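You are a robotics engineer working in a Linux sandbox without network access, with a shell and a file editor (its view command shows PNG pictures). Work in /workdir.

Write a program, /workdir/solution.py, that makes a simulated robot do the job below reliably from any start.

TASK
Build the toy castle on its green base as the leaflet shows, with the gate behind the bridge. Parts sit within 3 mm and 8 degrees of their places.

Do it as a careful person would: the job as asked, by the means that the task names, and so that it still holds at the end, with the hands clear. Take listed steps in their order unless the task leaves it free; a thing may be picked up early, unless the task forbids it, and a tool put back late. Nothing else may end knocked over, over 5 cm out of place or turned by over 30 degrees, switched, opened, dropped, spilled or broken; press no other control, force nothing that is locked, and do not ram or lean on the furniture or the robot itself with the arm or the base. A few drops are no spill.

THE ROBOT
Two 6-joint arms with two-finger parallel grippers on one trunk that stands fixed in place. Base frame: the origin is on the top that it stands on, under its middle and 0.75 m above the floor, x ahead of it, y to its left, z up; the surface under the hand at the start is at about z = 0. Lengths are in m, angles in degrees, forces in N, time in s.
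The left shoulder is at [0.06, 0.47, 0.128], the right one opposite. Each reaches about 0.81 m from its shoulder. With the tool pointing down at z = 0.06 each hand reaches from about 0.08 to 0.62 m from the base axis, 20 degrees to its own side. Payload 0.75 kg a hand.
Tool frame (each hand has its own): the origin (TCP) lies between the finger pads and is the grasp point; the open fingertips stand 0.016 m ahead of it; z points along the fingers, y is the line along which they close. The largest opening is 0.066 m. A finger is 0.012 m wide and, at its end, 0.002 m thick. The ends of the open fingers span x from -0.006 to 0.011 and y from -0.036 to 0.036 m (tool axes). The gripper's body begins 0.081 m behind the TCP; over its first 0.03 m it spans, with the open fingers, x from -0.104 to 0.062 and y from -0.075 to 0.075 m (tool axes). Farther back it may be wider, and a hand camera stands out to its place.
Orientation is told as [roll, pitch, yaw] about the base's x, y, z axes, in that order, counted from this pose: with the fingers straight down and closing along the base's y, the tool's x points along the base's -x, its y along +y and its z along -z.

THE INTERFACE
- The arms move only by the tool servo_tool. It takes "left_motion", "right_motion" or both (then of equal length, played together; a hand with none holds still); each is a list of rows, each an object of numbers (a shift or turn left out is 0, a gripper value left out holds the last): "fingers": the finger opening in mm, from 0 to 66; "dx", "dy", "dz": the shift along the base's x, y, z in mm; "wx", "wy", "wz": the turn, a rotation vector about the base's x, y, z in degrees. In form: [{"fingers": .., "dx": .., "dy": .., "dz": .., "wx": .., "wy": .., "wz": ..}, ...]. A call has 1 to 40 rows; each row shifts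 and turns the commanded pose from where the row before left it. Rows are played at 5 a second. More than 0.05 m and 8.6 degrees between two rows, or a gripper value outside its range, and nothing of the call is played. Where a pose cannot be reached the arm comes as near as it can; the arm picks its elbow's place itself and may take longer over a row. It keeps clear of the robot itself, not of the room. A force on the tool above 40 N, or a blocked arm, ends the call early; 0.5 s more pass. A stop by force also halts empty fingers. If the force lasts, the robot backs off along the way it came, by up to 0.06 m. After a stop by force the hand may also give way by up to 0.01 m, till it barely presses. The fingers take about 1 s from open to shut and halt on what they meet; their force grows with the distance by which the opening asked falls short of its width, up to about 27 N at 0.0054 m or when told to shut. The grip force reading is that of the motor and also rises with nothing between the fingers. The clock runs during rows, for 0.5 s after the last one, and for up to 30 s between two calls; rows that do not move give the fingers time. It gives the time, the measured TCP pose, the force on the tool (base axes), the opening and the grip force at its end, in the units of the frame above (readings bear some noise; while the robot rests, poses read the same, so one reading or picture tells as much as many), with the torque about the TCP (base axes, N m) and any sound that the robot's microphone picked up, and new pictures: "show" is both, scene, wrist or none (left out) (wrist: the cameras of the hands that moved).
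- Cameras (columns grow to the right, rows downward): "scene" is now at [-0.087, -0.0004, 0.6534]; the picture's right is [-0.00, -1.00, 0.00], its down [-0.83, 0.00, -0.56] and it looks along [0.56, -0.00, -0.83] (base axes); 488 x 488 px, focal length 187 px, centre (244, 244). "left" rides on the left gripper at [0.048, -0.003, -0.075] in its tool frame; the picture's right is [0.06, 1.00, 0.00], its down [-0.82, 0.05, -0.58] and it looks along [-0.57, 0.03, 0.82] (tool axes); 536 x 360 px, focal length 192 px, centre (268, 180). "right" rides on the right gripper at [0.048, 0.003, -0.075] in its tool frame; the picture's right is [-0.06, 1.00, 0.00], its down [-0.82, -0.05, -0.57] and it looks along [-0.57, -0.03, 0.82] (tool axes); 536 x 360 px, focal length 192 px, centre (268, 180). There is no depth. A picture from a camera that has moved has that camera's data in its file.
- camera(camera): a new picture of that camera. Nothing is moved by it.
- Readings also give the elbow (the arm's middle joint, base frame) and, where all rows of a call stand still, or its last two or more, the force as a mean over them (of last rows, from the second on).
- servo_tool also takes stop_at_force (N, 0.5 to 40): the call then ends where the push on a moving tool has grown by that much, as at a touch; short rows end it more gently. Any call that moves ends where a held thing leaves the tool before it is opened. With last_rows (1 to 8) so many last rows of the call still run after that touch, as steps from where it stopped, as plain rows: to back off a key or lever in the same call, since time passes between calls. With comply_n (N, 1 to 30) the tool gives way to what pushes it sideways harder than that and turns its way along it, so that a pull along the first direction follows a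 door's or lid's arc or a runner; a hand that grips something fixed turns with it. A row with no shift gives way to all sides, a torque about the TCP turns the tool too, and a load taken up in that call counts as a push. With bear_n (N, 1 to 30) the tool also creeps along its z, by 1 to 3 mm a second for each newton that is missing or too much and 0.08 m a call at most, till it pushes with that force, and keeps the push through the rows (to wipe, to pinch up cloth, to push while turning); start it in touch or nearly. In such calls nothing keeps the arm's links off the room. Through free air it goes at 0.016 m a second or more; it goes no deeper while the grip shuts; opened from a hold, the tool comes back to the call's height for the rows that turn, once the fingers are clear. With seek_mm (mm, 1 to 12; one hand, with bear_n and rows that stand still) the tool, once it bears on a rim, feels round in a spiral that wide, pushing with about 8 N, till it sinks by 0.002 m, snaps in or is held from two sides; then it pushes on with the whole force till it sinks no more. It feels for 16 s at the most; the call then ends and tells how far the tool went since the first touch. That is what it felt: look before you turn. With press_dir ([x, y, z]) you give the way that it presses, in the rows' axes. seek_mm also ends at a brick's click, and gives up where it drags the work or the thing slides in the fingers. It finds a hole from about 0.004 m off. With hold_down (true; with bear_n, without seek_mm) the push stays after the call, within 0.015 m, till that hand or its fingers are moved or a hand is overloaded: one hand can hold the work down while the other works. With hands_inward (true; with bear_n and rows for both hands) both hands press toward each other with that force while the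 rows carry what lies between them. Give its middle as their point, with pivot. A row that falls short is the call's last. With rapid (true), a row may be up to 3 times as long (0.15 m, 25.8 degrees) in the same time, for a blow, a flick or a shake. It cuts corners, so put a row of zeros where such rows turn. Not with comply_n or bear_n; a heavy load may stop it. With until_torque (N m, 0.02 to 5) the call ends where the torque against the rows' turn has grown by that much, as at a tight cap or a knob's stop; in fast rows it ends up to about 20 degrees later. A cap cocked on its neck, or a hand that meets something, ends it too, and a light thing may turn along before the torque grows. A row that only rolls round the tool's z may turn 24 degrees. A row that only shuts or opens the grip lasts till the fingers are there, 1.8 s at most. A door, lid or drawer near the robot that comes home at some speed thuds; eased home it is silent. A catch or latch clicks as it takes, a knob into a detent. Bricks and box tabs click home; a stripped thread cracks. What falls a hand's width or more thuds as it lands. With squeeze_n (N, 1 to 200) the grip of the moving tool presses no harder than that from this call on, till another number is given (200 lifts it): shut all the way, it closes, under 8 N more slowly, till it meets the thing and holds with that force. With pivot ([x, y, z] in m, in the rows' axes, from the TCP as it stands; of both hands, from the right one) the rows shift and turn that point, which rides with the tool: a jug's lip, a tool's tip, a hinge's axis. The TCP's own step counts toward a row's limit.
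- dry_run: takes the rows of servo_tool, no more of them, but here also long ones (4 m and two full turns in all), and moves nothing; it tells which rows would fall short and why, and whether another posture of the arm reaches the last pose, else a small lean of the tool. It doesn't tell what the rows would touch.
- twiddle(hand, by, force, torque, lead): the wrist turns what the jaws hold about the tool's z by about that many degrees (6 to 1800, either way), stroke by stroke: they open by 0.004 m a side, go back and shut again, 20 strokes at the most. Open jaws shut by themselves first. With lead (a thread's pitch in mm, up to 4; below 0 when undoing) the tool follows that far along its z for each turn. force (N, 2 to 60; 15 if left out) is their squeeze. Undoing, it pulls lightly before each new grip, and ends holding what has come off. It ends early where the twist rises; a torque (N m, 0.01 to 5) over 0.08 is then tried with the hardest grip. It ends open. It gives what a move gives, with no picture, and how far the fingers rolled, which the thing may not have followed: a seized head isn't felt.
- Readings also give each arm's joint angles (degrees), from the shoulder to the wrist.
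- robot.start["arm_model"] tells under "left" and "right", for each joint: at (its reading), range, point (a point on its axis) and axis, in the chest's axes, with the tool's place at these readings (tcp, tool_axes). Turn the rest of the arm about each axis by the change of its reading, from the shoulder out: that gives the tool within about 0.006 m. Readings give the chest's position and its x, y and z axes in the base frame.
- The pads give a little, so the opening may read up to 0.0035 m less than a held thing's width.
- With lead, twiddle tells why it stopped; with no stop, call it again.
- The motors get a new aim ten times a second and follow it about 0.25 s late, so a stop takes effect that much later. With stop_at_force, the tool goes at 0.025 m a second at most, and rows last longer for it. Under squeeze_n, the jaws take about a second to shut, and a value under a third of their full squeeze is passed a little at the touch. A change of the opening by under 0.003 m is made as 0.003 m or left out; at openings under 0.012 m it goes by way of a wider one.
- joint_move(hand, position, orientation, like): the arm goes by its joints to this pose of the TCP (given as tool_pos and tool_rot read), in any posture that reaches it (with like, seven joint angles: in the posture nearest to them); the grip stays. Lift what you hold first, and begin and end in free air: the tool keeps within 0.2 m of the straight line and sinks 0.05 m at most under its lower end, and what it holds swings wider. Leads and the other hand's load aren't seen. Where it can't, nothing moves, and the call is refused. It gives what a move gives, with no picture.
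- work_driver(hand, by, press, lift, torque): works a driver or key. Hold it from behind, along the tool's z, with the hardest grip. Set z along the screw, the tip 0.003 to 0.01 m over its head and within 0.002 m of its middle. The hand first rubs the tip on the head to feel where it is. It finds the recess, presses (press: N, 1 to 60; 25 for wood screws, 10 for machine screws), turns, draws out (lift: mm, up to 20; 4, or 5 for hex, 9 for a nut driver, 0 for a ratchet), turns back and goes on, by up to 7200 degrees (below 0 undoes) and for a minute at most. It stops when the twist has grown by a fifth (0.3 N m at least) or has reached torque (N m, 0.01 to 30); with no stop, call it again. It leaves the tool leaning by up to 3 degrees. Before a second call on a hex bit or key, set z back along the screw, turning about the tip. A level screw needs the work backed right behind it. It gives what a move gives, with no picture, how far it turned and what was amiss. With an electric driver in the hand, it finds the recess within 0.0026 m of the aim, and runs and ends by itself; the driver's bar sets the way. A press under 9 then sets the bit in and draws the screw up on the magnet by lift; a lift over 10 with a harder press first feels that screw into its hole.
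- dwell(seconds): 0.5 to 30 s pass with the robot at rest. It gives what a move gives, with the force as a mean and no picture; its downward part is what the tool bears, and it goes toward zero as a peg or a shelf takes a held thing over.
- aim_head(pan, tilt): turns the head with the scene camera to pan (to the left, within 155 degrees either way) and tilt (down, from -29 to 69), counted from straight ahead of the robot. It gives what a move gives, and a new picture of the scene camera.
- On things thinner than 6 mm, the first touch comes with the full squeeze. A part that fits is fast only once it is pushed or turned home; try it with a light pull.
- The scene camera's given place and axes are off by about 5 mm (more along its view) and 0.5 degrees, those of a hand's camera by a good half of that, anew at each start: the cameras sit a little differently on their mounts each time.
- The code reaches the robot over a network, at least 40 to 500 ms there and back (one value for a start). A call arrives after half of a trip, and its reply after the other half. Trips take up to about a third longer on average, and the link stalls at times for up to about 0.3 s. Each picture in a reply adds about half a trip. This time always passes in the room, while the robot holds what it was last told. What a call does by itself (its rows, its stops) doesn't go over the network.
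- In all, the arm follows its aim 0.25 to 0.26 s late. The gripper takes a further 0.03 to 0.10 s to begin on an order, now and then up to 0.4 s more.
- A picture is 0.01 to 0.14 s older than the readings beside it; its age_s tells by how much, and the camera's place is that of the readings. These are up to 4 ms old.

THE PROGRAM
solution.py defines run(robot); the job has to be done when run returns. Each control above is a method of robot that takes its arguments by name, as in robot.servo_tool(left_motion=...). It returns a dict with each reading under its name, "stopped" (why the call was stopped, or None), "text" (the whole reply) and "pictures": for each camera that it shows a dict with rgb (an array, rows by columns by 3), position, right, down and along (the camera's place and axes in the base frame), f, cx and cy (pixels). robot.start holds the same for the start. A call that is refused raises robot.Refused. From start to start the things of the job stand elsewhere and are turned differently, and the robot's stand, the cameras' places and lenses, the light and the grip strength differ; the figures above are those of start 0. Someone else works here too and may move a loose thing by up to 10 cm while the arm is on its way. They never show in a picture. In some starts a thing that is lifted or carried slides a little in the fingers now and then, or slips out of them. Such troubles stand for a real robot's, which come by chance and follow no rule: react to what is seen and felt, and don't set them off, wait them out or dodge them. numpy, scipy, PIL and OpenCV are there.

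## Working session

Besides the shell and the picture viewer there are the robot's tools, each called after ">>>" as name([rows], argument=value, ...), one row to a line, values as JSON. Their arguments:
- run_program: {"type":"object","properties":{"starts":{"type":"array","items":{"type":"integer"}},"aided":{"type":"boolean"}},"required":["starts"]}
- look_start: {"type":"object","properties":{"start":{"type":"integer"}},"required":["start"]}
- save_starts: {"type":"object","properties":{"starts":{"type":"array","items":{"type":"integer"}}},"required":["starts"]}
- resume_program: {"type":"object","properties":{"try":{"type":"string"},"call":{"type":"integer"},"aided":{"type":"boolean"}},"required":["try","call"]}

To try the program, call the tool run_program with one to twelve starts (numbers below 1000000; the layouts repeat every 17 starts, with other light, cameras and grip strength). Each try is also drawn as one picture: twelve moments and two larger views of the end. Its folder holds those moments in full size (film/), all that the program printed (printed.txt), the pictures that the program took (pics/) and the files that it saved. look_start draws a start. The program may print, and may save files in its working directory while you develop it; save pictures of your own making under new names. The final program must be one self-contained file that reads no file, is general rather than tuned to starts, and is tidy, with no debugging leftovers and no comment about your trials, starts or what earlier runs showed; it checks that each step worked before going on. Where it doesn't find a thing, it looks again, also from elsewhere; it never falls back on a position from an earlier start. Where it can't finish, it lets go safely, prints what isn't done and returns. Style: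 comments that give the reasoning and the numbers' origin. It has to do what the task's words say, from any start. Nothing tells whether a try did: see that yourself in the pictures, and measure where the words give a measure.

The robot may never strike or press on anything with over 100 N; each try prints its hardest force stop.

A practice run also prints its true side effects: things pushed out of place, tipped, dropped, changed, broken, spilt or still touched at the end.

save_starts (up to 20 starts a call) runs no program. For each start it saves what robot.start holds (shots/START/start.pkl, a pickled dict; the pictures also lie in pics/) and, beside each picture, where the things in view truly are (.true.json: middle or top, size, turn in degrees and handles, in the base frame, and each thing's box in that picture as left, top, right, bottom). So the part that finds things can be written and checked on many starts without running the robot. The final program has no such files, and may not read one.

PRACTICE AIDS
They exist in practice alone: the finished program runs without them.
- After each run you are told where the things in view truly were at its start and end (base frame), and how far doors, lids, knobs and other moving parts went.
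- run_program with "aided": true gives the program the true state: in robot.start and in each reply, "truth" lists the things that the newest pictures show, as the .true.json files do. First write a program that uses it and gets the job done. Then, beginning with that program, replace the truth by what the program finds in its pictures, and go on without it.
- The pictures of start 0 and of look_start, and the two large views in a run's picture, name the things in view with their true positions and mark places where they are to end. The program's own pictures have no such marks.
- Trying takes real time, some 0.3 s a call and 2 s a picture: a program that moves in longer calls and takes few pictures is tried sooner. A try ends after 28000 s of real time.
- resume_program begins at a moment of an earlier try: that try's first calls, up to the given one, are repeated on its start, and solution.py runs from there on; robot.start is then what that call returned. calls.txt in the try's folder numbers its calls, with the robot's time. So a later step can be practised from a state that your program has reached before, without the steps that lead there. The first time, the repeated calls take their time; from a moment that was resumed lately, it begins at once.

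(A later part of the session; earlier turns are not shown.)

```bash
cd /workdir; cat src/e_arm.py src/f_scene.py
```

```text
from d_search import *  #DEV


# ---------------------------------------------------------------------------------------------
# An arm: its kinematics, what its readings get wrong, and how it trails its command.
# ---------------------------------------------------------------------------------------------

class Trouble(Exception):
    """A step has not worked. The job goes on from what is then seen."""


# The links are those of robot.start["arm_model"]: waist, shoulder, elbow and a three-axis wrist.
# The ranges stop short of the joints' own, of the straight elbow and of the straight wrist.
AXES = np.eye(3)[[2, 1, 1, 2, 1, 2]]
LENGTHS = (0.0, 305.94, 300.0, 0.0, 0.0, 200.0)
RANGES = np.array([(-135, 135), (-88, 79), (14, 161), (-170, 170), (12, 123), (-171, 171)])
DOWN = np.diag([-1.0, 1.0, -1.0])
WIDEST = 66.0

# The true hand differs from the read one by four sets of six numbers, which are learnt from the
# pictures: the arm's mounting, its joints' zeros, the tool's seat, and a rest that changes from
# posture to posture. These are their sizes, as found by fitting them to many views of the base.
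FLAWS = np.array([8, 8, 3, 0.5, 0.5, 1, 0.1, 0.5, 0.5, 3, 2, 3,
                  0.6, 0.6, 0.8, 0.3, 0.3, 0.1, 0.6, 0.6, 0.6, 0.1, 0.1, 0.1])

# Without load, a joint follows once its command leads by this many degrees (stepped to and fro).
PLAY = np.array([0.13, 0.3, 0.05, 0.13, 0.15, 0.1])


def camera_pose(picture):
    axes = Rotation.from_matrix(np.c_[picture["right"], picture["down"], picture["along"]])
    return pose(1000 * np.array(picture["position"]), axes.as_matrix())


def fingers_at(T, opening, shapes=FINGERS, parent=None):
    return [Body(T @ pose((0, side * opening / 2, 0)), shape, parent) for side, shape in shapes.items()]


class Arm(Body):
    """T is where the hand is believed to be truly; q are the joint angles as they are read."""

    def __init__(self, robot, side):
        super().__init__(np.eye(4), GRIPPER)
        self.robot, self.side, self.sign = robot, side, 1 if side == "left" else -1
        self.shoulder = np.array([60.0, 470.0 * self.sign, 128.0])
        self.flaws, self.doubt = np.zeros(24), np.diag(FLAWS ** 2)
        self.held = None
        self.command = self.reading(robot.start)
        self.q, self.drag = self.solve(self.command), np.zeros((2, 6))
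        self.note(robot.start)
        self.told_mount = inverse(self.command) @ camera_pose(robot.start["pictures"][side])
        self.mount = self.find_mount(robot.start["pictures"][side])

    def links(self, q):
        """Poses at the ends of the six links; the last is the tool's."""
        T, ends = pose(self.shoulder), []
        for angle, axis, length in zip(q, AXES, LENGTHS):
            R = turn(angle * axis)
            T = T @ pose(length * R[:, 2], R)
            ends.append(T)
        return ends

    def solve(self, T):
        """Joint angles for a read pose, elbow up. Beyond the reach the elbow comes out straight."""
        x, y, z = T[:3, 3] - LENGTHS[5] * T[:3, 2] - self.shoulder
        upper, lower = LENGTHS[1:3]
        waist = np.arctan2(y, x)
        elbow = np.arccos(np.clip((x * x + y * y + z * z - upper ** 2 - lower ** 2) / (2 * upper * lower), -1, 1))
        shoulder = np.arctan2(np.hypot(x, y), z) - np.arctan2(lower * np.sin(elbow), upper + lower * np.cos(elbow))
        M = (turn(0, 0, np.degrees(waist)) @ turn(0, np.degrees(shoulder + elbow), 0)).T @ T[:3, :3]
        return np.degrees([waist, shoulder, elbow, np.arctan2(M[1, 2], M[0, 2]),
                           np.arccos(np.clip(M[2, 2], -1, 1)), np.arctan2(M[2, 1], -M[2, 0])])

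    def truly(self, q):
        mount, zeros, tool, rest = self.flaws.reshape(4, 6)
        T = nudge(mount, self.shoulder) @ self.links(q + zeros)[-1] @ as_pose(tool)
        return nudge(rest, T[:3, 3]) @ T

    def joints_for(self, T):
        mount, zeros, tool, rest = self.flaws.reshape(4, 6)
        T = nudge(-rest, T[:3, 3]) @ T
        return self.solve(inverse(nudge(mount, self.shoulder)) @ T @ inverse(as_pose(tool))) - zeros

    @staticmethod
    def spare(q):
        """Degrees by which the joints are within their ranges."""
        return min((q - RANGES[:, 0]).min(), (RANGES[:, 1] - q).min())

    def leverage(self):
        """How the hand's pose changes with each of the flaws."""
        def turns(axes, points):
            return np.vstack([np.radians(np.cross(axes, self.T[:3, 3] - points)).T, axes.T])

        starts = [pose(self.shoulder), *self.links(self.q + self.flaws[6:12])[:-1]]
        axes = np.array([T[:3, :3] @ axis for T, axis in zip(starts, AXES)])
        return np.hstack([np.eye(6, 3), turns(np.eye(3), self.shoulder), turns(axes, np.array(starts)[:, :3, 3]),
                          block_diag(self.T[:3, :3], self.T[:3, :3]), np.eye(6)])

    def pose_doubt(self):
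        J = self.leverage()
        return J @ self.doubt @ J.T

    def learn(self, doubt):
        """A picture has moved T, and leaves this doubt in it: a Kalman step for the flaws."""
        before = self.pose_doubt()
        gain = self.doubt @ self.leverage().T @ np.linalg.inv(before)
        self.flaws = self.flaws + gain @ offset(self.truly(self.q), self.T)
        self.flaws[18:] += offset(self.truly(self.q), self.T)
        self.doubt = self.doubt - gain @ (before - doubt) @ gain.T + np.diag((0.03 * FLAWS) ** 2)

    def reading(self, reply):
        turned = Rotation.from_euler("xyz", reply[f"{self.side}_tool_rot"], degrees=True)
        return pose(1000 * np.array(reply[f"{self.side}_tool_pos"]), turned.as_matrix() @ DOWN)

    def note(self, reply):
        self.opening = 1000 * reply[f"{self.side}_grip_width"]
        self.squeeze = reply[f"{self.side}_gripper_force"]
        self.told_joints = reply[f"{self.side}_joint angles"]
        self.arrive(self.reading(reply))

    def arrive(self, read):
        """Take a new reading. The rest of the error is forgotten over some 40 degrees of travel."""
        q = self.solve(read)
        kept = np.r_[np.ones(18), np.full(6, np.exp(-norm(q - self.q) / 40))]
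        self.flaws = self.flaws * kept
        self.doubt = self.doubt * np.outer(kept, kept) + np.diag((1 - kept ** 2) * FLAWS ** 2)
        T = self.truly(q)
        if self.held:
            self.held.T = T @ inverse(self.T) @ self.held.T
        self.q, self.T = q, T

    def find_mount(self, picture):
        """The camera's true place on the hand, from where it sees the fingers. It starts from the
        drawing's place (the mean of the told ones), which is off by 2 to 3 mm along each axis."""
        along = unit(np.array([-0.5735, 0.0343 * self.sign, 0.8184]))
        down = unit(np.cross(along, [0.0597 * self.sign, 0.9982, 0]))
        view = View(picture, pose((47.5, -3 * self.sign, -75.6), np.c_[np.cross(down, along), down, along]))
        fingers = fingers_at(np.eye(4), self.opening, FINGER_EDGES)
        steps = grid(span(8, 1), span(8, 1), span(9, 1.5), [0], [0], [0])
        view.T = inverse(likely_steps(view, fingers, (), steps, np.zeros(3))[0]) @ view.T
        fit = Fit([view], fingers, {view: (3, 3, 3, 0.25, 0.25, 0.25)})
        trace("mount", self.side, view.T[:3, 3], [round(fit.quality(f), 2) for f in fingers])  #DEV
        return view.T

    def view(self):
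        """A picture from the hand's camera. Its told place is a fresh reading of the tool's, too."""
        picture = self.robot.camera(camera=self.side)["pictures"][self.side]
        self.arrive(camera_pose(picture) @ inverse(self.told_mount))
        view = View(picture, self.T @ self.mount, self)
        view.hidden |= view.cover(fingers_at(self.T, self.opening), 3)
        view.hidden[-8:] = True  # the gripper's body may show there
        return view

    def parts(self, T, opening):
        """Gripper, fingers and forearm, with the tool at this pose."""
        forearm = self.links(self.joints_for(T) + self.flaws[6:12])[2]
        return [Body(T, GRIPPER), *fingers_at(T, opening), Body(forearm, FOREARM)]

    def foot(self):
        return Body(nudge(self.flaws[:6], self.shoulder) @ pose(self.shoulder * [1, 1, 0]), PEDESTAL)

    def own_gap(self, T, opening):
        """The hand's clearance to its foot as the robot reckons it, which is by the readings."""
        read, foot = self.links(self.joints_for(T))[-1], Body(pose(self.shoulder * [1, 1, 0]), PEDESTAL)
        return min(map(foot.gap, [Body(read, GRIPPER), *fingers_at(read, opening)]))

    def play(self, rows, **options):
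        """Play rows. A stop or a row that falls short leaves the command somewhere else."""
        for first in range(0, len(rows), 40):
            reply = self.robot.servo_tool(**{f"{self.side}_motion": rows[first:first + 40]}, **options)
            self.note(reply)
            if reply["stopped"]:
                self.command = self.reading(reply)
                raise Trouble(reply["stopped"])
            if "out of reach" in reply["text"]:
                self.anchor()
                raise Trouble(f"the {self.side} arm has fallen short")

    def can_play(self, rows):
        return "short" not in self.robot.dry_run(**{f"{self.side}_motion": rows})["text"]

    def can_reach(self, poses):
        """Whether the robot, which keeps clear of itself, would let the hand go through these poses."""
        aims = [*np.linspace(self.q, self.joints_for(poses[0]), 12), *map(self.joints_for, poses)]
        return self.can_play(self.rows_to(aims, split=False)[0])

    def rows_to(self, aims, split=True):
        """Rows that lead the command through these joint angles, split to keep within a row's limits."""
        rows, command = [], self.command
        for aim in aims:
            step = offset(command, self.links(aim)[-1])
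            count = int(max(norm(step[:3]) / 45, norm(step[3:]) / 8)) * split + 1
            rows += [dict(zip(("dx", "dy", "dz", "wx", "wy", "wz"), (step / count).tolist()))] * count
            command = self.links(aim)[-1]
        return rows, command

    def leads(self, q):
        """What a joint's command must be ahead of it to turn it back, to rest it and to turn it on.
        Shoulder and elbow sag under the links' weight, and their friction grows with that load
        (fitted to readings); `drag` is what this robot has been found to need beyond that."""
        upper, lower = np.sin(np.radians([q[1], q[1] + q[2]]))
        sag = -np.array([0, 0.93 * upper + 0.55 * lower, 0.72 * lower, 0, 0, 0])
        back, on = sag + np.outer([-1, 1], PLAY + 0.5 * np.abs(sag)) + self.drag
        return np.array([back, (back + on) / 2, on])

    def follow(self, path, free=True):
        """Move through these true poses, one to a row. Each joint's command leads it on its way and
        is centred at the end, so that the arm does not creep on. In free air, half of what a joint
        then lacks is added to its lead; the rest may be the aims' scatter of about 0.1 degrees."""
        aims, mark, ways = [], self.q, np.zeros(6, int)
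        for q in map(self.joints_for, path):
            if self.spare(q) < min(0, self.spare(self.q)) - 1.5:
                raise Trouble(f"the {self.side} arm cannot reach that far")
            moved = np.abs(q - mark) > 0.03
            ways, mark = np.where(moved, np.sign(q - mark).astype(int), ways), np.where(moved, q, mark)
            aims.append(q + self.leads(q)[ways + 1, range(6)])
        rows, command = self.rows_to([*aims, aims[-1], aims[-1], q + self.leads(q)[1]])
        if len(path) > 4 and not self.can_play(rows[:40]):
            raise Trouble(f"the {self.side} arm would meet the robot")
        self.command = command
        self.play(rows)
        if np.abs(q - self.q).max() > 8:
            raise Trouble(f"the {self.side} arm is not where it was sent")
        if free:
            self.drag = np.clip(self.drag + (0.3 + 0.2 * np.outer([-1, 1], ways)) * (q - self.q), -1.5, 1.5)

    def glide(self, goal, step=20.0, free=True):
        """Straight to the goal, at `step` mm a row."""
        way = offset(self.T, goal)
        count = int(max(norm(way[:3]), 4 * norm(way[3:])) / step) + 1
        self.follow([between(self.T, goal, (k + 1) / count) for k in range(count)], free)

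    def miss(self, goal, point=TIP):
        """How far a point that rides on the tool is from where it should be. Height matters less."""
        error = (carry(goal, point) - carry(self.T, point)) * [1, 1, 0.5]
        return np.hypot(norm(error), 0.7 * norm(offset(self.T, goal)[3:]))

    def settle(self, goal, tolerance, point=TIP):
        for _ in range(6):
            if self.miss(goal, point) < tolerance:
                break
            self.glide(goal, 10)
            trace("   settle", offset(self.T, goal), "drag", *self.drag, level=2)  #DEV

    def anchor(self):
        """Rows are steps from a command that is not told. A move by joints sets it outright."""
        command = self.links(self.q + self.leads(self.q)[1])[-1]
        angles = Rotation.from_matrix(command[:3, :3] @ DOWN).as_euler("xyz", degrees=True)
        with contextlib.suppress(self.robot.Refused):  # the leads then have more to learn
            self.note(self.robot.joint_move(hand=self.side, position=(command[:3, 3] / 1000).tolist(),
                                            orientation=angles.tolist(), like=list(self.told_joints)))
            self.command = command

    def set_fingers(self, opening, **options):
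        self.play([{"fingers": float(min(opening, WIDEST))}, {"dx": 0.0}, {"dx": 0.0}], **options)
from e_arm import *  #DEV


# ---------------------------------------------------------------------------------------------
# The scene: what stands where. Every picture corrects it, and the arm that took it.
# ---------------------------------------------------------------------------------------------

KIT = {"roof": 3, "tower": 3, "turret": 3, "gate": 1, "battlement": 2, "keep": 1, "bridge": 1, "flag": 1}
TABLE = cells((30, 580), (-522.5, 523))


def spread(doubt, T=np.eye(4)):
    """Covariance in base axes of six deviations along the axes of T."""
    R = block_diag(T[:3, :3], T[:3, :3])
    return R @ np.diag(np.square(doubt)) @ R.T


def pin_down(view, mover, bodies, others, doubt, least=0.47, leaps=()):
    """Fit one pose that may be far off. Unless the present one leads to a good fit, start again from
    the likeliest of many others within its doubt, also after each of the motions `leaps`. Returns
    the quality of the best; if that is under `least`, all stays as it was and the answer is 0."""
    start = {body: body.T for body in {mover, view, *bodies, *others} if mover in body.line()}

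    def restore(poses, motion=np.eye(4)):
        for body, T in poses.items():
            body.T = motion @ T

    def attempt(motion):
        restore(start, motion)
        fit = Fit([view], bodies, {mover: doubt}, others)
        seen, evidence = sum(map(fit.seen, bodies)), sum(map(fit.evidence, bodies))
        return evidence, 0.45 + evidence / max(seen, 1), {body: body.T for body in start}

    tries = [attempt(np.eye(4))]
    for leap in [np.eye(4), *leaps] if tries[0][1] < 0.6 else ():
        restore(start, leap)
        steps = np.random.default_rng(0).multivariate_normal(np.zeros(6), 2 * doubt, 4000)
        motions = likely_steps(view, bodies, [*bodies, *others], steps, mover.middle())
        tries += [attempt((inverse(motion) if view in start else motion) @ leap) for motion in motions]
    _, quality, poses = max(tries, key=lambda t: t[0])
    restore(poses if quality >= least else start)
    return quality * (quality >= least)


@functools.cache
def halo(kind):
    """Where a loose part may be once someone has moved it by up to 100 mm."""
    height = SHAPES[kind].corners[:, 2].max() - 6
    return Shape([cylinder((-100, 270), (height, 270))], spacing=20.0)


class Scene:
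    def __init__(self, robot):
        self.robot = robot
        self.arms = [Arm(robot, side) for side in ("left", "right")]
        self.base = self.leaflet = None
        self.parts, self.lost = [], []

    def missing(self):
        counts = {kind: count - sum(part.kind == kind for part in self.parts) for kind, count in KIT.items()}
        return {kind: count for kind, count in counts.items() if count}

    def forget(self, part):
        trace("  FORGET", part.kind, part.T[:3, 3])  #DEV
        self.parts.remove(part)
        self.lost.append(part)
        part.parent = None

    def standing(self):
        """All that is there, but for the arms and what they hold."""
        bodies = [Body(pose(), CAMERA_POST), *map(Arm.foot, self.arms), self.leaflet, self.base, *self.parts]
        return [body for body in bodies if body and body.parent not in self.arms]

    def obstacles(self, arm):
        """All that this arm must keep clear of."""
        other = self.arms[arm is self.arms[0]]
        return self.standing() + other.parts(other.T, other.opening)

    def halos(self, arm):
        """An empty hand passes high over wherever a loose part may be by now."""
        loose = self.lost + [part for part in self.parts if not part.parent and not arm.held]
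        return [Body(pose(part.middle() * [1, 1, 0]), halo(part.kind)) for part in loose]

    def doubt(self, thing):
        """How far a thing may be from where it was last seen, when nothing has touched it."""
        if thing is self.base:
            return spread((1, 1, 0.02, 0.02, 0.02, 0.4))
        if thing.parent is self.base:
            return spread((0.4, 0.4, 0.05, 0.05, 0.05, 1))
        spin = spread((0, 0, 0, 0, 0, thing.kind == "flag"), thing.T)  # it is round
        if thing.parent:  # flat pads leave it free to slide along them and to turn between them
            return spread((1, 0.4, 1, 0.5, 1.5, 0.6), thing.parent.T) + 3 ** 2 * spin
        return spread((1.5, 1.5, 0.02, 0.02, 0.02, 2) if is_resting(thing) else (1.5, 1.5, 1, 2, 2, 2)) + 8 ** 2 * spin

    def look(self, arm, touched=None):
        """Take a picture with this hand and correct all that it shows. `touched` gives wider doubts
        for things that may have moved. Returns the view, and for each thing that shows well enough
        the quality of its fit."""
        view, touched = arm.view(), touched or {}
        others = self.obstacles(arm)
        near = [thing for thing in [self.base, *self.parts] if thing is not arm.held
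                and norm(thing.middle() - view.T[:3, 3]) < 480 and view.share(thing) > 0]
        if arm.held:
            if pin_down(view, arm.held, [arm.held], (), 9 * self.doubt(arm.held)) < 0.6:
                # It may have sunk between the pads, or swung round their ends.
                slips = [(15, 0), (30, 0), (50, 0), *((0, swing) for swing in (-75, -50, -25, 25, 50, 75))]
                leaps = [nudge(np.r_[-sunk * UP, swing * arm.T[:3, 1]], carry(arm.T, TIP)) for sunk, swing in slips]
                pin_down(view, arm.held, [arm.held], (), spread((5, 1.5, 5, 8, 9, 5), arm.T), 0.6, leaps)
            others.append(arm.held)
        steady = [thing for thing in near if thing not in touched] or near
        if steady:
            pin_down(view, arm, steady, others, arm.pose_doubt() + spread((1.5, 1.5, 0.5, 0.1, 0.1, 0.3)))
        for thing in near:
            if thing in touched:
                pin_down(view, thing, [thing], others, touched[thing])
        things, qualities = near + [arm.held] * bool(arm.held), {}
        # What does not fit must not pull the rest along: go again without it.
        start = {body: body.T for body in (arm, view, self.base, *self.parts)}
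        while things:
            fit = Fit([view], things, {arm: arm.pose_doubt(), **{t: self.doubt(t) for t in things}}, others, (4, 2.5, 2))
            qualities.update({thing: fit.quality(thing) for thing in things if fit.shows(thing)})
            fitting = [thing for thing in things if qualities.get(thing, 1) > 0.42]
            trace(" look", arm.side, "moved", offset(arm.truly(arm.q), arm.T), " ".join(f"{t.kind[:4]}{'*' * (t is arm.held)}:{fit.quality(t):.2f}/{fit.seen(t):.0f}{versus(t) if t is arm.held or t is self.base or t in touched else ''}" for t in things if fit.shows(t)))  #DEV
            if fitting == things:
                arm.learn(fit.doubt(arm))
                break
            things = fitting
            for body, T in start.items():
                body.T = T
        for thing in near:
            if thing in self.parts and thing.kind in FACINGS and not thing.parent and thing in things:
                if np.ptp(np.sort(thing.votes)[-2:]) < 120:
                    face(thing, [view], others, self.doubt(thing))
            if qualities.get(thing, 1) < 0.5 and not thing.parent:
                qualities[thing] = self.recheck(thing, qualities[thing], view, others)
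        return view, qualities

    def recheck(self, thing, before, view, others):
        """A loose thing is not seen well at its pose: look round that, and forget it if it is gone."""
        wide = (5, 5, 0.02, 0.02, 0.02, 3 if thing is self.base else 8) if is_resting(thing) else (3, 3, 3, 5, 5, 5)
        start = thing.T  #DEV
        quality = pin_down(view, thing, [thing], others, spread(wide), least=max(0.55, before + 0.15))
        trace("  recheck", thing.kind, start[:3, 3], f"{before:.2f} -> {quality:.2f} tint {tint_of(thing, view, others):.2f}", offset(start, thing.T))  #DEV
        if not quality and before < 0.33 and thing is not self.base:
            self.forget(thing)
        return quality or before

    def find(self, arm, view, lying):
        """Look through a picture for the parts that are missing."""
        where, others, found = [cell for cell in TABLE if norm(cell - view.T[:3, 3]) < 450], self.obstacles(arm), []
        if lying:
            where += list(carry(self.base.T, cells((-82.5, 83), (-82.5, 83), PLATE)))
        for kind, count in self.missing().items():
            found += search(kind, count, view, where, upright(kind), others)
            if lying:
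                found += search(kind, count, view, where, toppled(kind), others, LYING)
        for _, thing in sorted(found, key=lambda pair: -pair[0]):
            if thing.kind in self.missing() and not any(map(thing.overlaps, self.obstacles(arm))):
                trace("  found", thing.kind, thing.T[:3, 3], round(yaw_of(thing.T)), "lean", round(lean_of(thing.T)), round(_), versus(thing))  #DEV
                self.parts.append(thing)
        self.lost = [part for part in self.lost if part.kind in self.missing()]

    def study(self, part, views):
        """One picture leaves the distance and the turn of a fallen part in doubt; several settle them."""
        others = [body for body in self.standing() if body is not part]
        part.votes[:] = 0
        face(part, views, others, (6, 6, 6, 10, 10, 10), (6, 4, 2.5, 2, 2))
        thing, fit = levelled(part, views, others)
        part.T = thing.T
        trace("  study", part.kind, part.votes.round(), round(fit.quality(thing), 2), "at", part.middle(), "up", part.T[2, :3], "low", round(part.lowest(), 1), is_resting(part))  #DEV
        if fit.quality(thing) < 0.52:
            self.forget(part)

    def head_views(self):
        """A picture from the head, and for as long as more are asked for, others with it turned."""
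        for aim in (None, (15, 48), (-15, 64), (0, 56)):
            reply = self.robot.aim_head(pan=aim[0], tilt=aim[1]) if aim else self.robot.camera(camera="scene")
            view = View(reply["pictures"]["scene"], camera_pose(reply["pictures"]["scene"]))
            view.hidden |= view.cover([body for arm in self.arms for body in arm.parts(arm.T, arm.opening)], 0)
            yield view

    def find_base(self):
        """Find the base, and the leaflet that the arms must keep clear of."""
        for view in self.head_views():
            found = search("base", 1, view, cells((140, 530), (-192.5, 193)), upright("base"), ())
            self.base = found[0][1] if found else self.base
            found = search("leaflet", 1, view, cells((415, 640), (-220, 220)), upright("leaflet"), [self.base] * bool(self.base))
            self.leaflet = found[0][1] if found else self.leaflet
            if self.base and self.leaflet:
                break
        if not self.base:
            raise Trouble("the base is not to be seen")
        trace("base", self.base.T[:3, 3], yaw_of(self.base.T), "leaflet", self.leaflet and self.leaflet.T[:3, 3])  #DEV

    def follow_base(self):
        """Find the base again with all that is built on it, which someone may have moved."""
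        castle = [thing for thing in [self.base, *self.parts] if self.base in thing.line()]
        for view, reach in zip(self.head_views(), (40, 60, 60, 80)):
            for doubt in (3, 3, 0.02, 0.02, 0.02, 1), (reach, reach, 0.02, 0.02, 0.02, 8):
                if pin_down(view, self.base, castle, (), spread(doubt), least=0.55):
                    trace("base", self.base.T[:3, 3], yaw_of(self.base.T), versus(self.base))  #DEV
                    return
        raise Trouble("the base is not to be seen")
```

```bash
cd /workdir; cat src/g_plan.py
```

```text
from f_scene import *  #DEV


# ---------------------------------------------------------------------------------------------
# Planning: which hand takes which part how, and by which way it goes.
# ---------------------------------------------------------------------------------------------

Move = collections.namedtuple("Move", "cost arm part grip goal")

X, Y, _ = np.eye(3)
FLATS = [polar(1, angle) for angle in (30, 90, 150)]
ASKEW = [turn(angle, 0, 0) @ Y for angle in (-16, 16)]
ROUGH = 5

# Where the fingertips bear, the directions in which they may close, the width there and a cost.
# They bear near the middle of the weight and low enough for a cap to fit between the fingers.
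# Rough holds only serve to set a part down elsewhere, when it is hemmed in or has fallen over.
WALL_HOLDS = [((0, 0, 43), ASKEW, 11.8, ROUGH), *(((x, 0, 30), [Y], 11.8, ROUGH) for x in (-30, 30)),
              *(((x, 0, 29), [UP], 58, ROUGH) for x in (-30.4, 30.4))]
HOLDS = {
    "tower": [((0, 0, 40), [Y], 52.1, 0), ((0, 0, 64.5), FLATS, 44.75, ROUGH),
              *((turn(0, 0, a) @ [3.4, rib, 36], [polar(1, a)], 58.85, ROUGH) for a in (-30, 30) for rib in (-8, 8))],
    "gate": [((0, 0, 41), [Y], 11.8, 0), *WALL_HOLDS],
    "battlement": [((0, 0, 36), [Y], 11.8, 0), *WALL_HOLDS, *(((x, 0, 29), [UP], 58, ROUGH) for x in (-10.15, 10.15))],
    "keep": [((0, 0, 84), FLATS, 34.2, 0)],
    "bridge": [((0, 0, 9.5), [Y], 43.6, 0), *(((0, y, 10), [X], 56, ROUGH) for y in (-19, 19))],
    "turret": [((0, 0, 16), FLATS, 52.2, 0)],
    "flag": [((0, 0, 11), [polar(1, a) for a in (70, 90, 110)], 14.5, 0),
             ((0, 0, 11), [polar(1, a) for a in range(-50, 51, 20)], 14.5, ROUGH)],
    "roof": [((0, 0, 30), FLATS, 53, 0), ((0, 0, 42), FLATS, 45, 0), ((0, 0, 54), FLATS, 37, 1)],
}
WIDER = 16.0                 # the fingers open by this much more than the part is wide
STEEPEST = 0.45              # the fingers point down at least so much: they lean by 63 degrees at most
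MARGIN = 16.0                # clearance on the way, where the arm trails its command by some mm
NEIGHBOURHOOD = 180.0        # a part this near to another may be in the way of the hand that takes that
JOINT_STEPS = np.array([3.5, 3.0, 4.0, 7.0, 6.0, 7.5])  # degrees a row: about 0.17 m/s at full stretch


class Grip:
    """T is the tool's pose in the part's frame; `back` takes the fingertips well clear of the part."""

    def __init__(self, shape, T, width, cost=0):
        self.T, self.width, self.cost = T, width, cost
        self.opening = min(width + WIDER, WIDEST)
        self.back = max(55, TIP[2] + 20 - carry(inverse(T), shape.corners)[:, 2].min())


def grip_of(arm):
    """The grip in which this hand has its part by now."""
    return Grip(arm.held.shape, inverse(arm.held.T) @ arm.T, arm.opening)


@functools.cache
def grips(kind):
    """Each hold, with the hand turned about the closing direction and either way round. With the
    fingers 4 mm less deep, it also serves for a part that lies low on the table, unless that is round."""
    part, shorts, found = Body(np.eye(4), SHAPES[kind]), [0] if kind == "flag" else [0, 4], []
    for point, directions, width, cost in HOLDS[kind]:
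        for closing, flip, pitch, short in itertools.product(directions, (1, -1), np.arange(-180, 180, 7.5), shorts):
            across = unit(np.cross(flip * closing, -UP if abs(closing[2]) < 0.5 else Y))
            R = np.c_[across, flip * closing, np.cross(across, flip * closing)] @ turn(0, pitch, 0)
            T = pose(point - R @ (TIP + short * UP), R)
            squash = 4 if directions is ASKEW else 1  # a wall that is taken askew gives way
            if part.gap(Body(T, GRIPPER)) > 6 and min(map(part.gap, fingers_at(T, width))) > -squash:
                found.append(Grip(part.shape, T, width, max(cost, ROUGH) + 1 if short else cost))
    return found


def backed(T, distance):
    return T @ pose((0, 0, -distance))


def clearance(bodies, obstacles):
    return min(min([body.lowest(), *map(body.gap, obstacles)]) for body in bodies)


@functools.cache
def leeway(kind):
    return min(tipping(kind, np.eye(4)).min() - 20, 25)


def eased(kind, T, grip):
    """A squat part may be left a little tilted, where the hand would else lean by over 45 degrees.
    It rocks back from that, and is far from tipping over."""
    along = (T @ grip.T)[:3, 2]
    tilt = min(180 - lean_of(T @ grip.T) - 45, leeway(kind))
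    if tilt <= 0 or lean_of(T) > 1:
        return T
    foot = carry(T, SHAPES[kind].corners[SHAPES[kind].corners[:, 2] == 0])
    return nudge(np.r_[0, 0, 0, tilt * unit(np.cross(UP, along))], foot[(foot @ along).argmax()]) @ T


@functools.cache
def ladder(kind):
    """The ways of resting, ranked by how many moves it takes to stand the part up from there: one
    grip must suit both ends of a move. With each rung come the grips that can leave a part so."""
    def suited(T):
        tools = {grip: eased(kind, T, grip) @ grip.T for grip in grips(kind)}
        return {grip for grip, tool in tools.items() if tool[2, 2] < -STEEPEST
                and min(Body(tool, GRIPPER).lowest() - 4, clearance(fingers_at(tool, grip.opening), ())) > 3}

    rungs, others = [([np.eye(4)], suited(np.eye(4)))], [(T, suited(T)) for T in rests(kind)[1:]]
    while near := [(T, suit) for T, suit in others if suit & rungs[-1][1] and tipping(kind, T).min() > 6.5]:
        others = [(T, suit) for T, suit in others if not suit & rungs[-1][1]]
        rungs.append(([T for T, _ in near], set().union(*(suit for _, suit in near))))
    return rungs


class Stand:
    """A pose at which a part is taken or left, and what each arm and grip costs there. The hand
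    comes and goes backward along its fingers, and upward by `rise` with the part."""

    def __init__(self, scene, part, T, rise=30.0, without=(), easy=False):
        self.part, self.T, self.rise, self.easy = part, T, rise, easy
        self.obstacles = [body for body in scene.standing() if body is not part and body not in without]
        self.strain, self.crowding = functools.cache(self.strain), functools.cache(self.crowding)

    def pose(self, grip):
        return eased(self.part.kind, self.T, grip) if self.easy else self.T

    def strain(self, arm, grip):
        tool = self.pose(grip) @ grip.T
        if tool[2, 2] > -STEEPEST:
            return np.inf
        # Leaning away from its camera, the hand sees the part's side and what is under it.
        pitch, roll = np.degrees(np.arcsin(-tool[2, :2]))
        cost = ((pitch - (8 if self.part.kind in ("gate", "battlement") else 20)) / 25) ** 2 + abs(roll) / 30
        cost += (lean_of(self.pose(grip)) - lean_of(self.T)) / 2.5
        for T in (tool, shifted(tool, self.rise * UP), backed(tool, grip.back)):
            q = arm.joints_for(T)
            if arm.spare(q) < 3:
                return np.inf
            cost += 2 * np.exp(-arm.spare(q) / 10) + (q[3] / 120) ** 2
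        return cost

    def crowding(self, arm, grip):
        tool = self.pose(grip) @ grip.T
        least = arm.own_gap(tool, grip.opening)
        for T in (tool, *(backed(tool, share * grip.back) for share in (0.5, 1)),
                  *(shifted(tool, share * self.rise * UP) for share in (0.5, 1))):
            bodies = arm.parts(T, grip.opening)
            # Only the fingertips may come as near as 3 mm to the table.
            least = min(least, clearance(bodies, self.obstacles), bodies[0].lowest() - 4)
            if least < 3:
                return np.inf
        return 4 * max(0, 1 - least / 14) ** 2


class Planner:
    def __init__(self, scene):
        self.scene = scene
        self.tried = collections.Counter()  # a grip that has failed on a part costs more next time

    def move(self, start, ends=(None,), among=None):
        """The best way from one stand to any of some others in one go, by a fine grip or by one of
        those given. With no ends, it is the best way to take the part. Clearances take long to
        check, so that is left out for moves that cannot be the best any more."""
        part, options = start.part, []
        for arm, grip in itertools.product(self.scene.arms, grips(part.kind)):
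            if (grip.cost < ROUGH if among is None else grip in among) and start.strain(arm, grip) < np.inf:
                cost = grip.cost + 2 * self.tried[part, arm, grip] + start.strain(arm, grip)
                options += [(cost + (end.strain(arm, grip) if end else 0), arm, grip, end) for end in ends]
        best = Move(np.inf, None, part, None, None)
        for cost, arm, grip, end in sorted(options, key=lambda option: option[0]):
            for stand in filter(None, (start, end)):
                cost += stand.crowding(arm, grip) if cost < best.cost else 0
            if cost < best.cost:
                best = Move(cost, arm, part, grip, end and end.pose(grip))
        return best

    def free_stands(self, part, postures, shun=None):
        """Poses on the table with room for the part and a hand, spot by spot, the nearest first."""
        others = [body for body in self.scene.standing() if body is not part]
        spots = grid(np.arange(110, 471, 20), span(440, 20), [0])
        if shun:
            spots = spots[np.linalg.norm(spots - shun.middle(), axis=1) > NEIGHBOURHOOD]
        room = np.full(len(spots), 70.0)
        for body, height in itertools.product(others, (5, 45)):
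            room = np.minimum(room, body.shape.distance(carry(inverse(body.T), spots + height * UP)))
        merits = np.where(room > 40, 4 * room - np.linalg.norm(spots - part.middle(), axis=1), -np.inf)
        for spot in spots[peaks(spots, merits, 50, 60)]:
            poses = [pose(spot, yaw=yaw) @ posture for posture in postures
                     for yaw in range(0, REPEAT[part.kind] if lean_of(posture) < 1 else 360, 20)]
            yield [Stand(self.scene, part, T, easy=True) for T in poses if min(map(Body(T, part.shape).gap, others)) > 20]

    def detour(self, start, ends=(), shun=None):
        """Where no one move will do: set the part down so that one will, or as near to upright as can be."""
        part, onward = start.part, functools.partial(self.move, ends=ends) if ends else None
        best = Move(np.inf, None, part, None, None)
        for postures, suited in ladder(part.kind):
            least, finds = self.move(start, among=suited).cost, 0
            for stands in self.free_stands(part, postures, shun) if least < np.inf else ():
                for move, stand in sorted(((self.move(start, [s], suited), s) for s in stands), key=lambda m: m[0].cost):
                    if move.cost < best.cost and onward:
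                        move = move._replace(cost=move.cost + onward(stand).cost)
                    best = min(best, move, key=lambda move: move.cost)
                finds += best.cost < np.inf
                if best.cost < least + 2 + 2 * finds:  # the longer the search, the less choosy
                    break
            if best.cost < np.inf or is_standing(part):
                break
            onward = functools.partial(self.move, among=suited)
        return best

    def make_room(self, start):
        """For a part that its neighbours hem in: a move that takes the worst of them away."""
        scene, part, every = self.scene, start.part, set(grips(start.part.kind))
        hardship = self.move(start, among=every).cost

        def gain(others):
            return min(hardship, 30) - min(self.move(Stand(scene, part, part.T, without=others), among=every).cost, 30)

        distances = {other: norm(other.middle() - part.middle()) for other in scene.parts if not other.parent}
        near = [other for other, distance in distances.items() if 0 < distance < NEIGHBOURHOOD]
        if hardship > ROUGH + 3 and gain(near) > 3:
            for other in sorted(near, key=lambda other: distances[other] / 100 - gain([other])):
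                move = self.detour(Stand(scene, other, other.T), shun=part)
                if move.cost < np.inf:
                    return move
        return None

    def resting_place(self, arm):
        """A pose on the table at which this hand can leave what it holds, upright if it can be."""
        grip = grip_of(arm)
        for postures, _ in ladder(arm.held.kind):
            postures = [T for T in postures if (eased(arm.held.kind, T, grip) @ grip.T)[2, 2] < -STEEPEST]
            for stands in self.free_stands(arm.held, postures):
                for stand in sorted(stands, key=lambda stand: stand.strain(arm, grip)):
                    if stand.strain(arm, grip) < 15 and stand.crowding(arm, grip) < 2.5:
                        return stand.pose(grip)
        return None


def raised(arm, T, height):
    """Joint angles for this pose lifted to a height, and drawn toward the shoulder as far as the
    reach demands. A wrist that cannot keep the hand's direction stays as it is."""
    wrist, inward = arm.joints_for(T)[3:], unit((arm.shoulder - T[:3, 3]) * [1, 1, 0])
    options = [arm.joints_for(shifted(T, max(0, height - T[2, 3]) * UP + pull * inward)) for pull in range(0, 150, 15)]
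    options += [np.r_[q[:3], wrist] for q in options]
    return next((q for q in options if arm.spare(q) > 3 and np.abs(q[3:] - wrist).max() < 90), arm.joints_for(T))


def gaps_at(arm, T, obstacles):
    """Clearances of the arm and its load, with the tool at T: to the table and to each obstacle."""
    bodies = arm.parts(T, arm.opening)
    if arm.held:
        bodies.append(Body(T @ inverse(arm.T) @ arm.held.T, arm.held.shape))
    return np.array([min(body.lowest() for body in bodies), *(min(map(other.gap, bodies)) for other in obstacles)])


def in_the_open(arm, T, obstacles):
    """The lowest pose straight over this one that is well clear of everything, or else the clearest."""
    best = (-np.inf, T)
    for option in (shifted(T, rise * UP) for rise in range(0, 161, 10)):
        if arm.spare(arm.joints_for(option)) < 2 or best[0] >= MARGIN:
            break
        gap = gaps_at(arm, option, obstacles).min()
        best = (gap, option) if gap > best[0] + 1 else best
    return best[1]


def route(arm, goal, obstacles):
    """A way to the goal by straight lines in the joints, as low as it can be, so that what slips
    does not fall far. Near its ends, where the hand is close to things on purpose, it only has to
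    draw away from them."""
    def ways():
        yield []
        middle = arm.truly((arm.q + arm.joints_for(goal)) / 2)
        across = unit(np.cross(goal[:3, 3] - arm.T[:3, 3], UP))
        for rise, swerve in sorted(grid(range(0, 300, 15), span(180, 60)), key=lambda pair: pair[0] + abs(pair[1]) / 3):
            corners = [arm.T, shifted(middle, swerve * across), goal] if swerve else [arm.T, goal]
            yield [raised(arm, T, min(arm.T[2, 3], goal[2, 3]) + rise) for T in corners]
        for _ in range(200):
            yield [raised(arm, T, rng.uniform(100, 400)) + rng.normal(0, 3 * JOINT_STEPS) for T in (arm.T, middle, goal)]

    def is_clear(q):
        T = arm.truly(q)
        needs = [end_gaps + 0.15 * norm(T[:2, 3] - end[:2, 3]) - 3 for end, end_gaps in ends]
        return (gaps_at(arm, T, obstacles) >= np.minimum(MARGIN, np.minimum(*needs))).all()

    ends, rng = [(T, gaps_at(arm, T, obstacles)) for T in (arm.T, goal)], np.random.default_rng(0)
    for corners in ways():
        if min(map(arm.spare, corners), default=1) > 0:
            qs = [arm.q, *corners, arm.joints_for(goal)]
            path = np.vstack([np.linspace(a, b, int(np.abs((b - a) / JOINT_STEPS).max()) + 2)[1:] for a, b in zip(qs, qs[1:])])
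            if all(map(is_clear, rng.permutation(path))):
                return list(map(arm.truly, path))
    raise Trouble(f"the {arm.side} arm finds no clear way")
```

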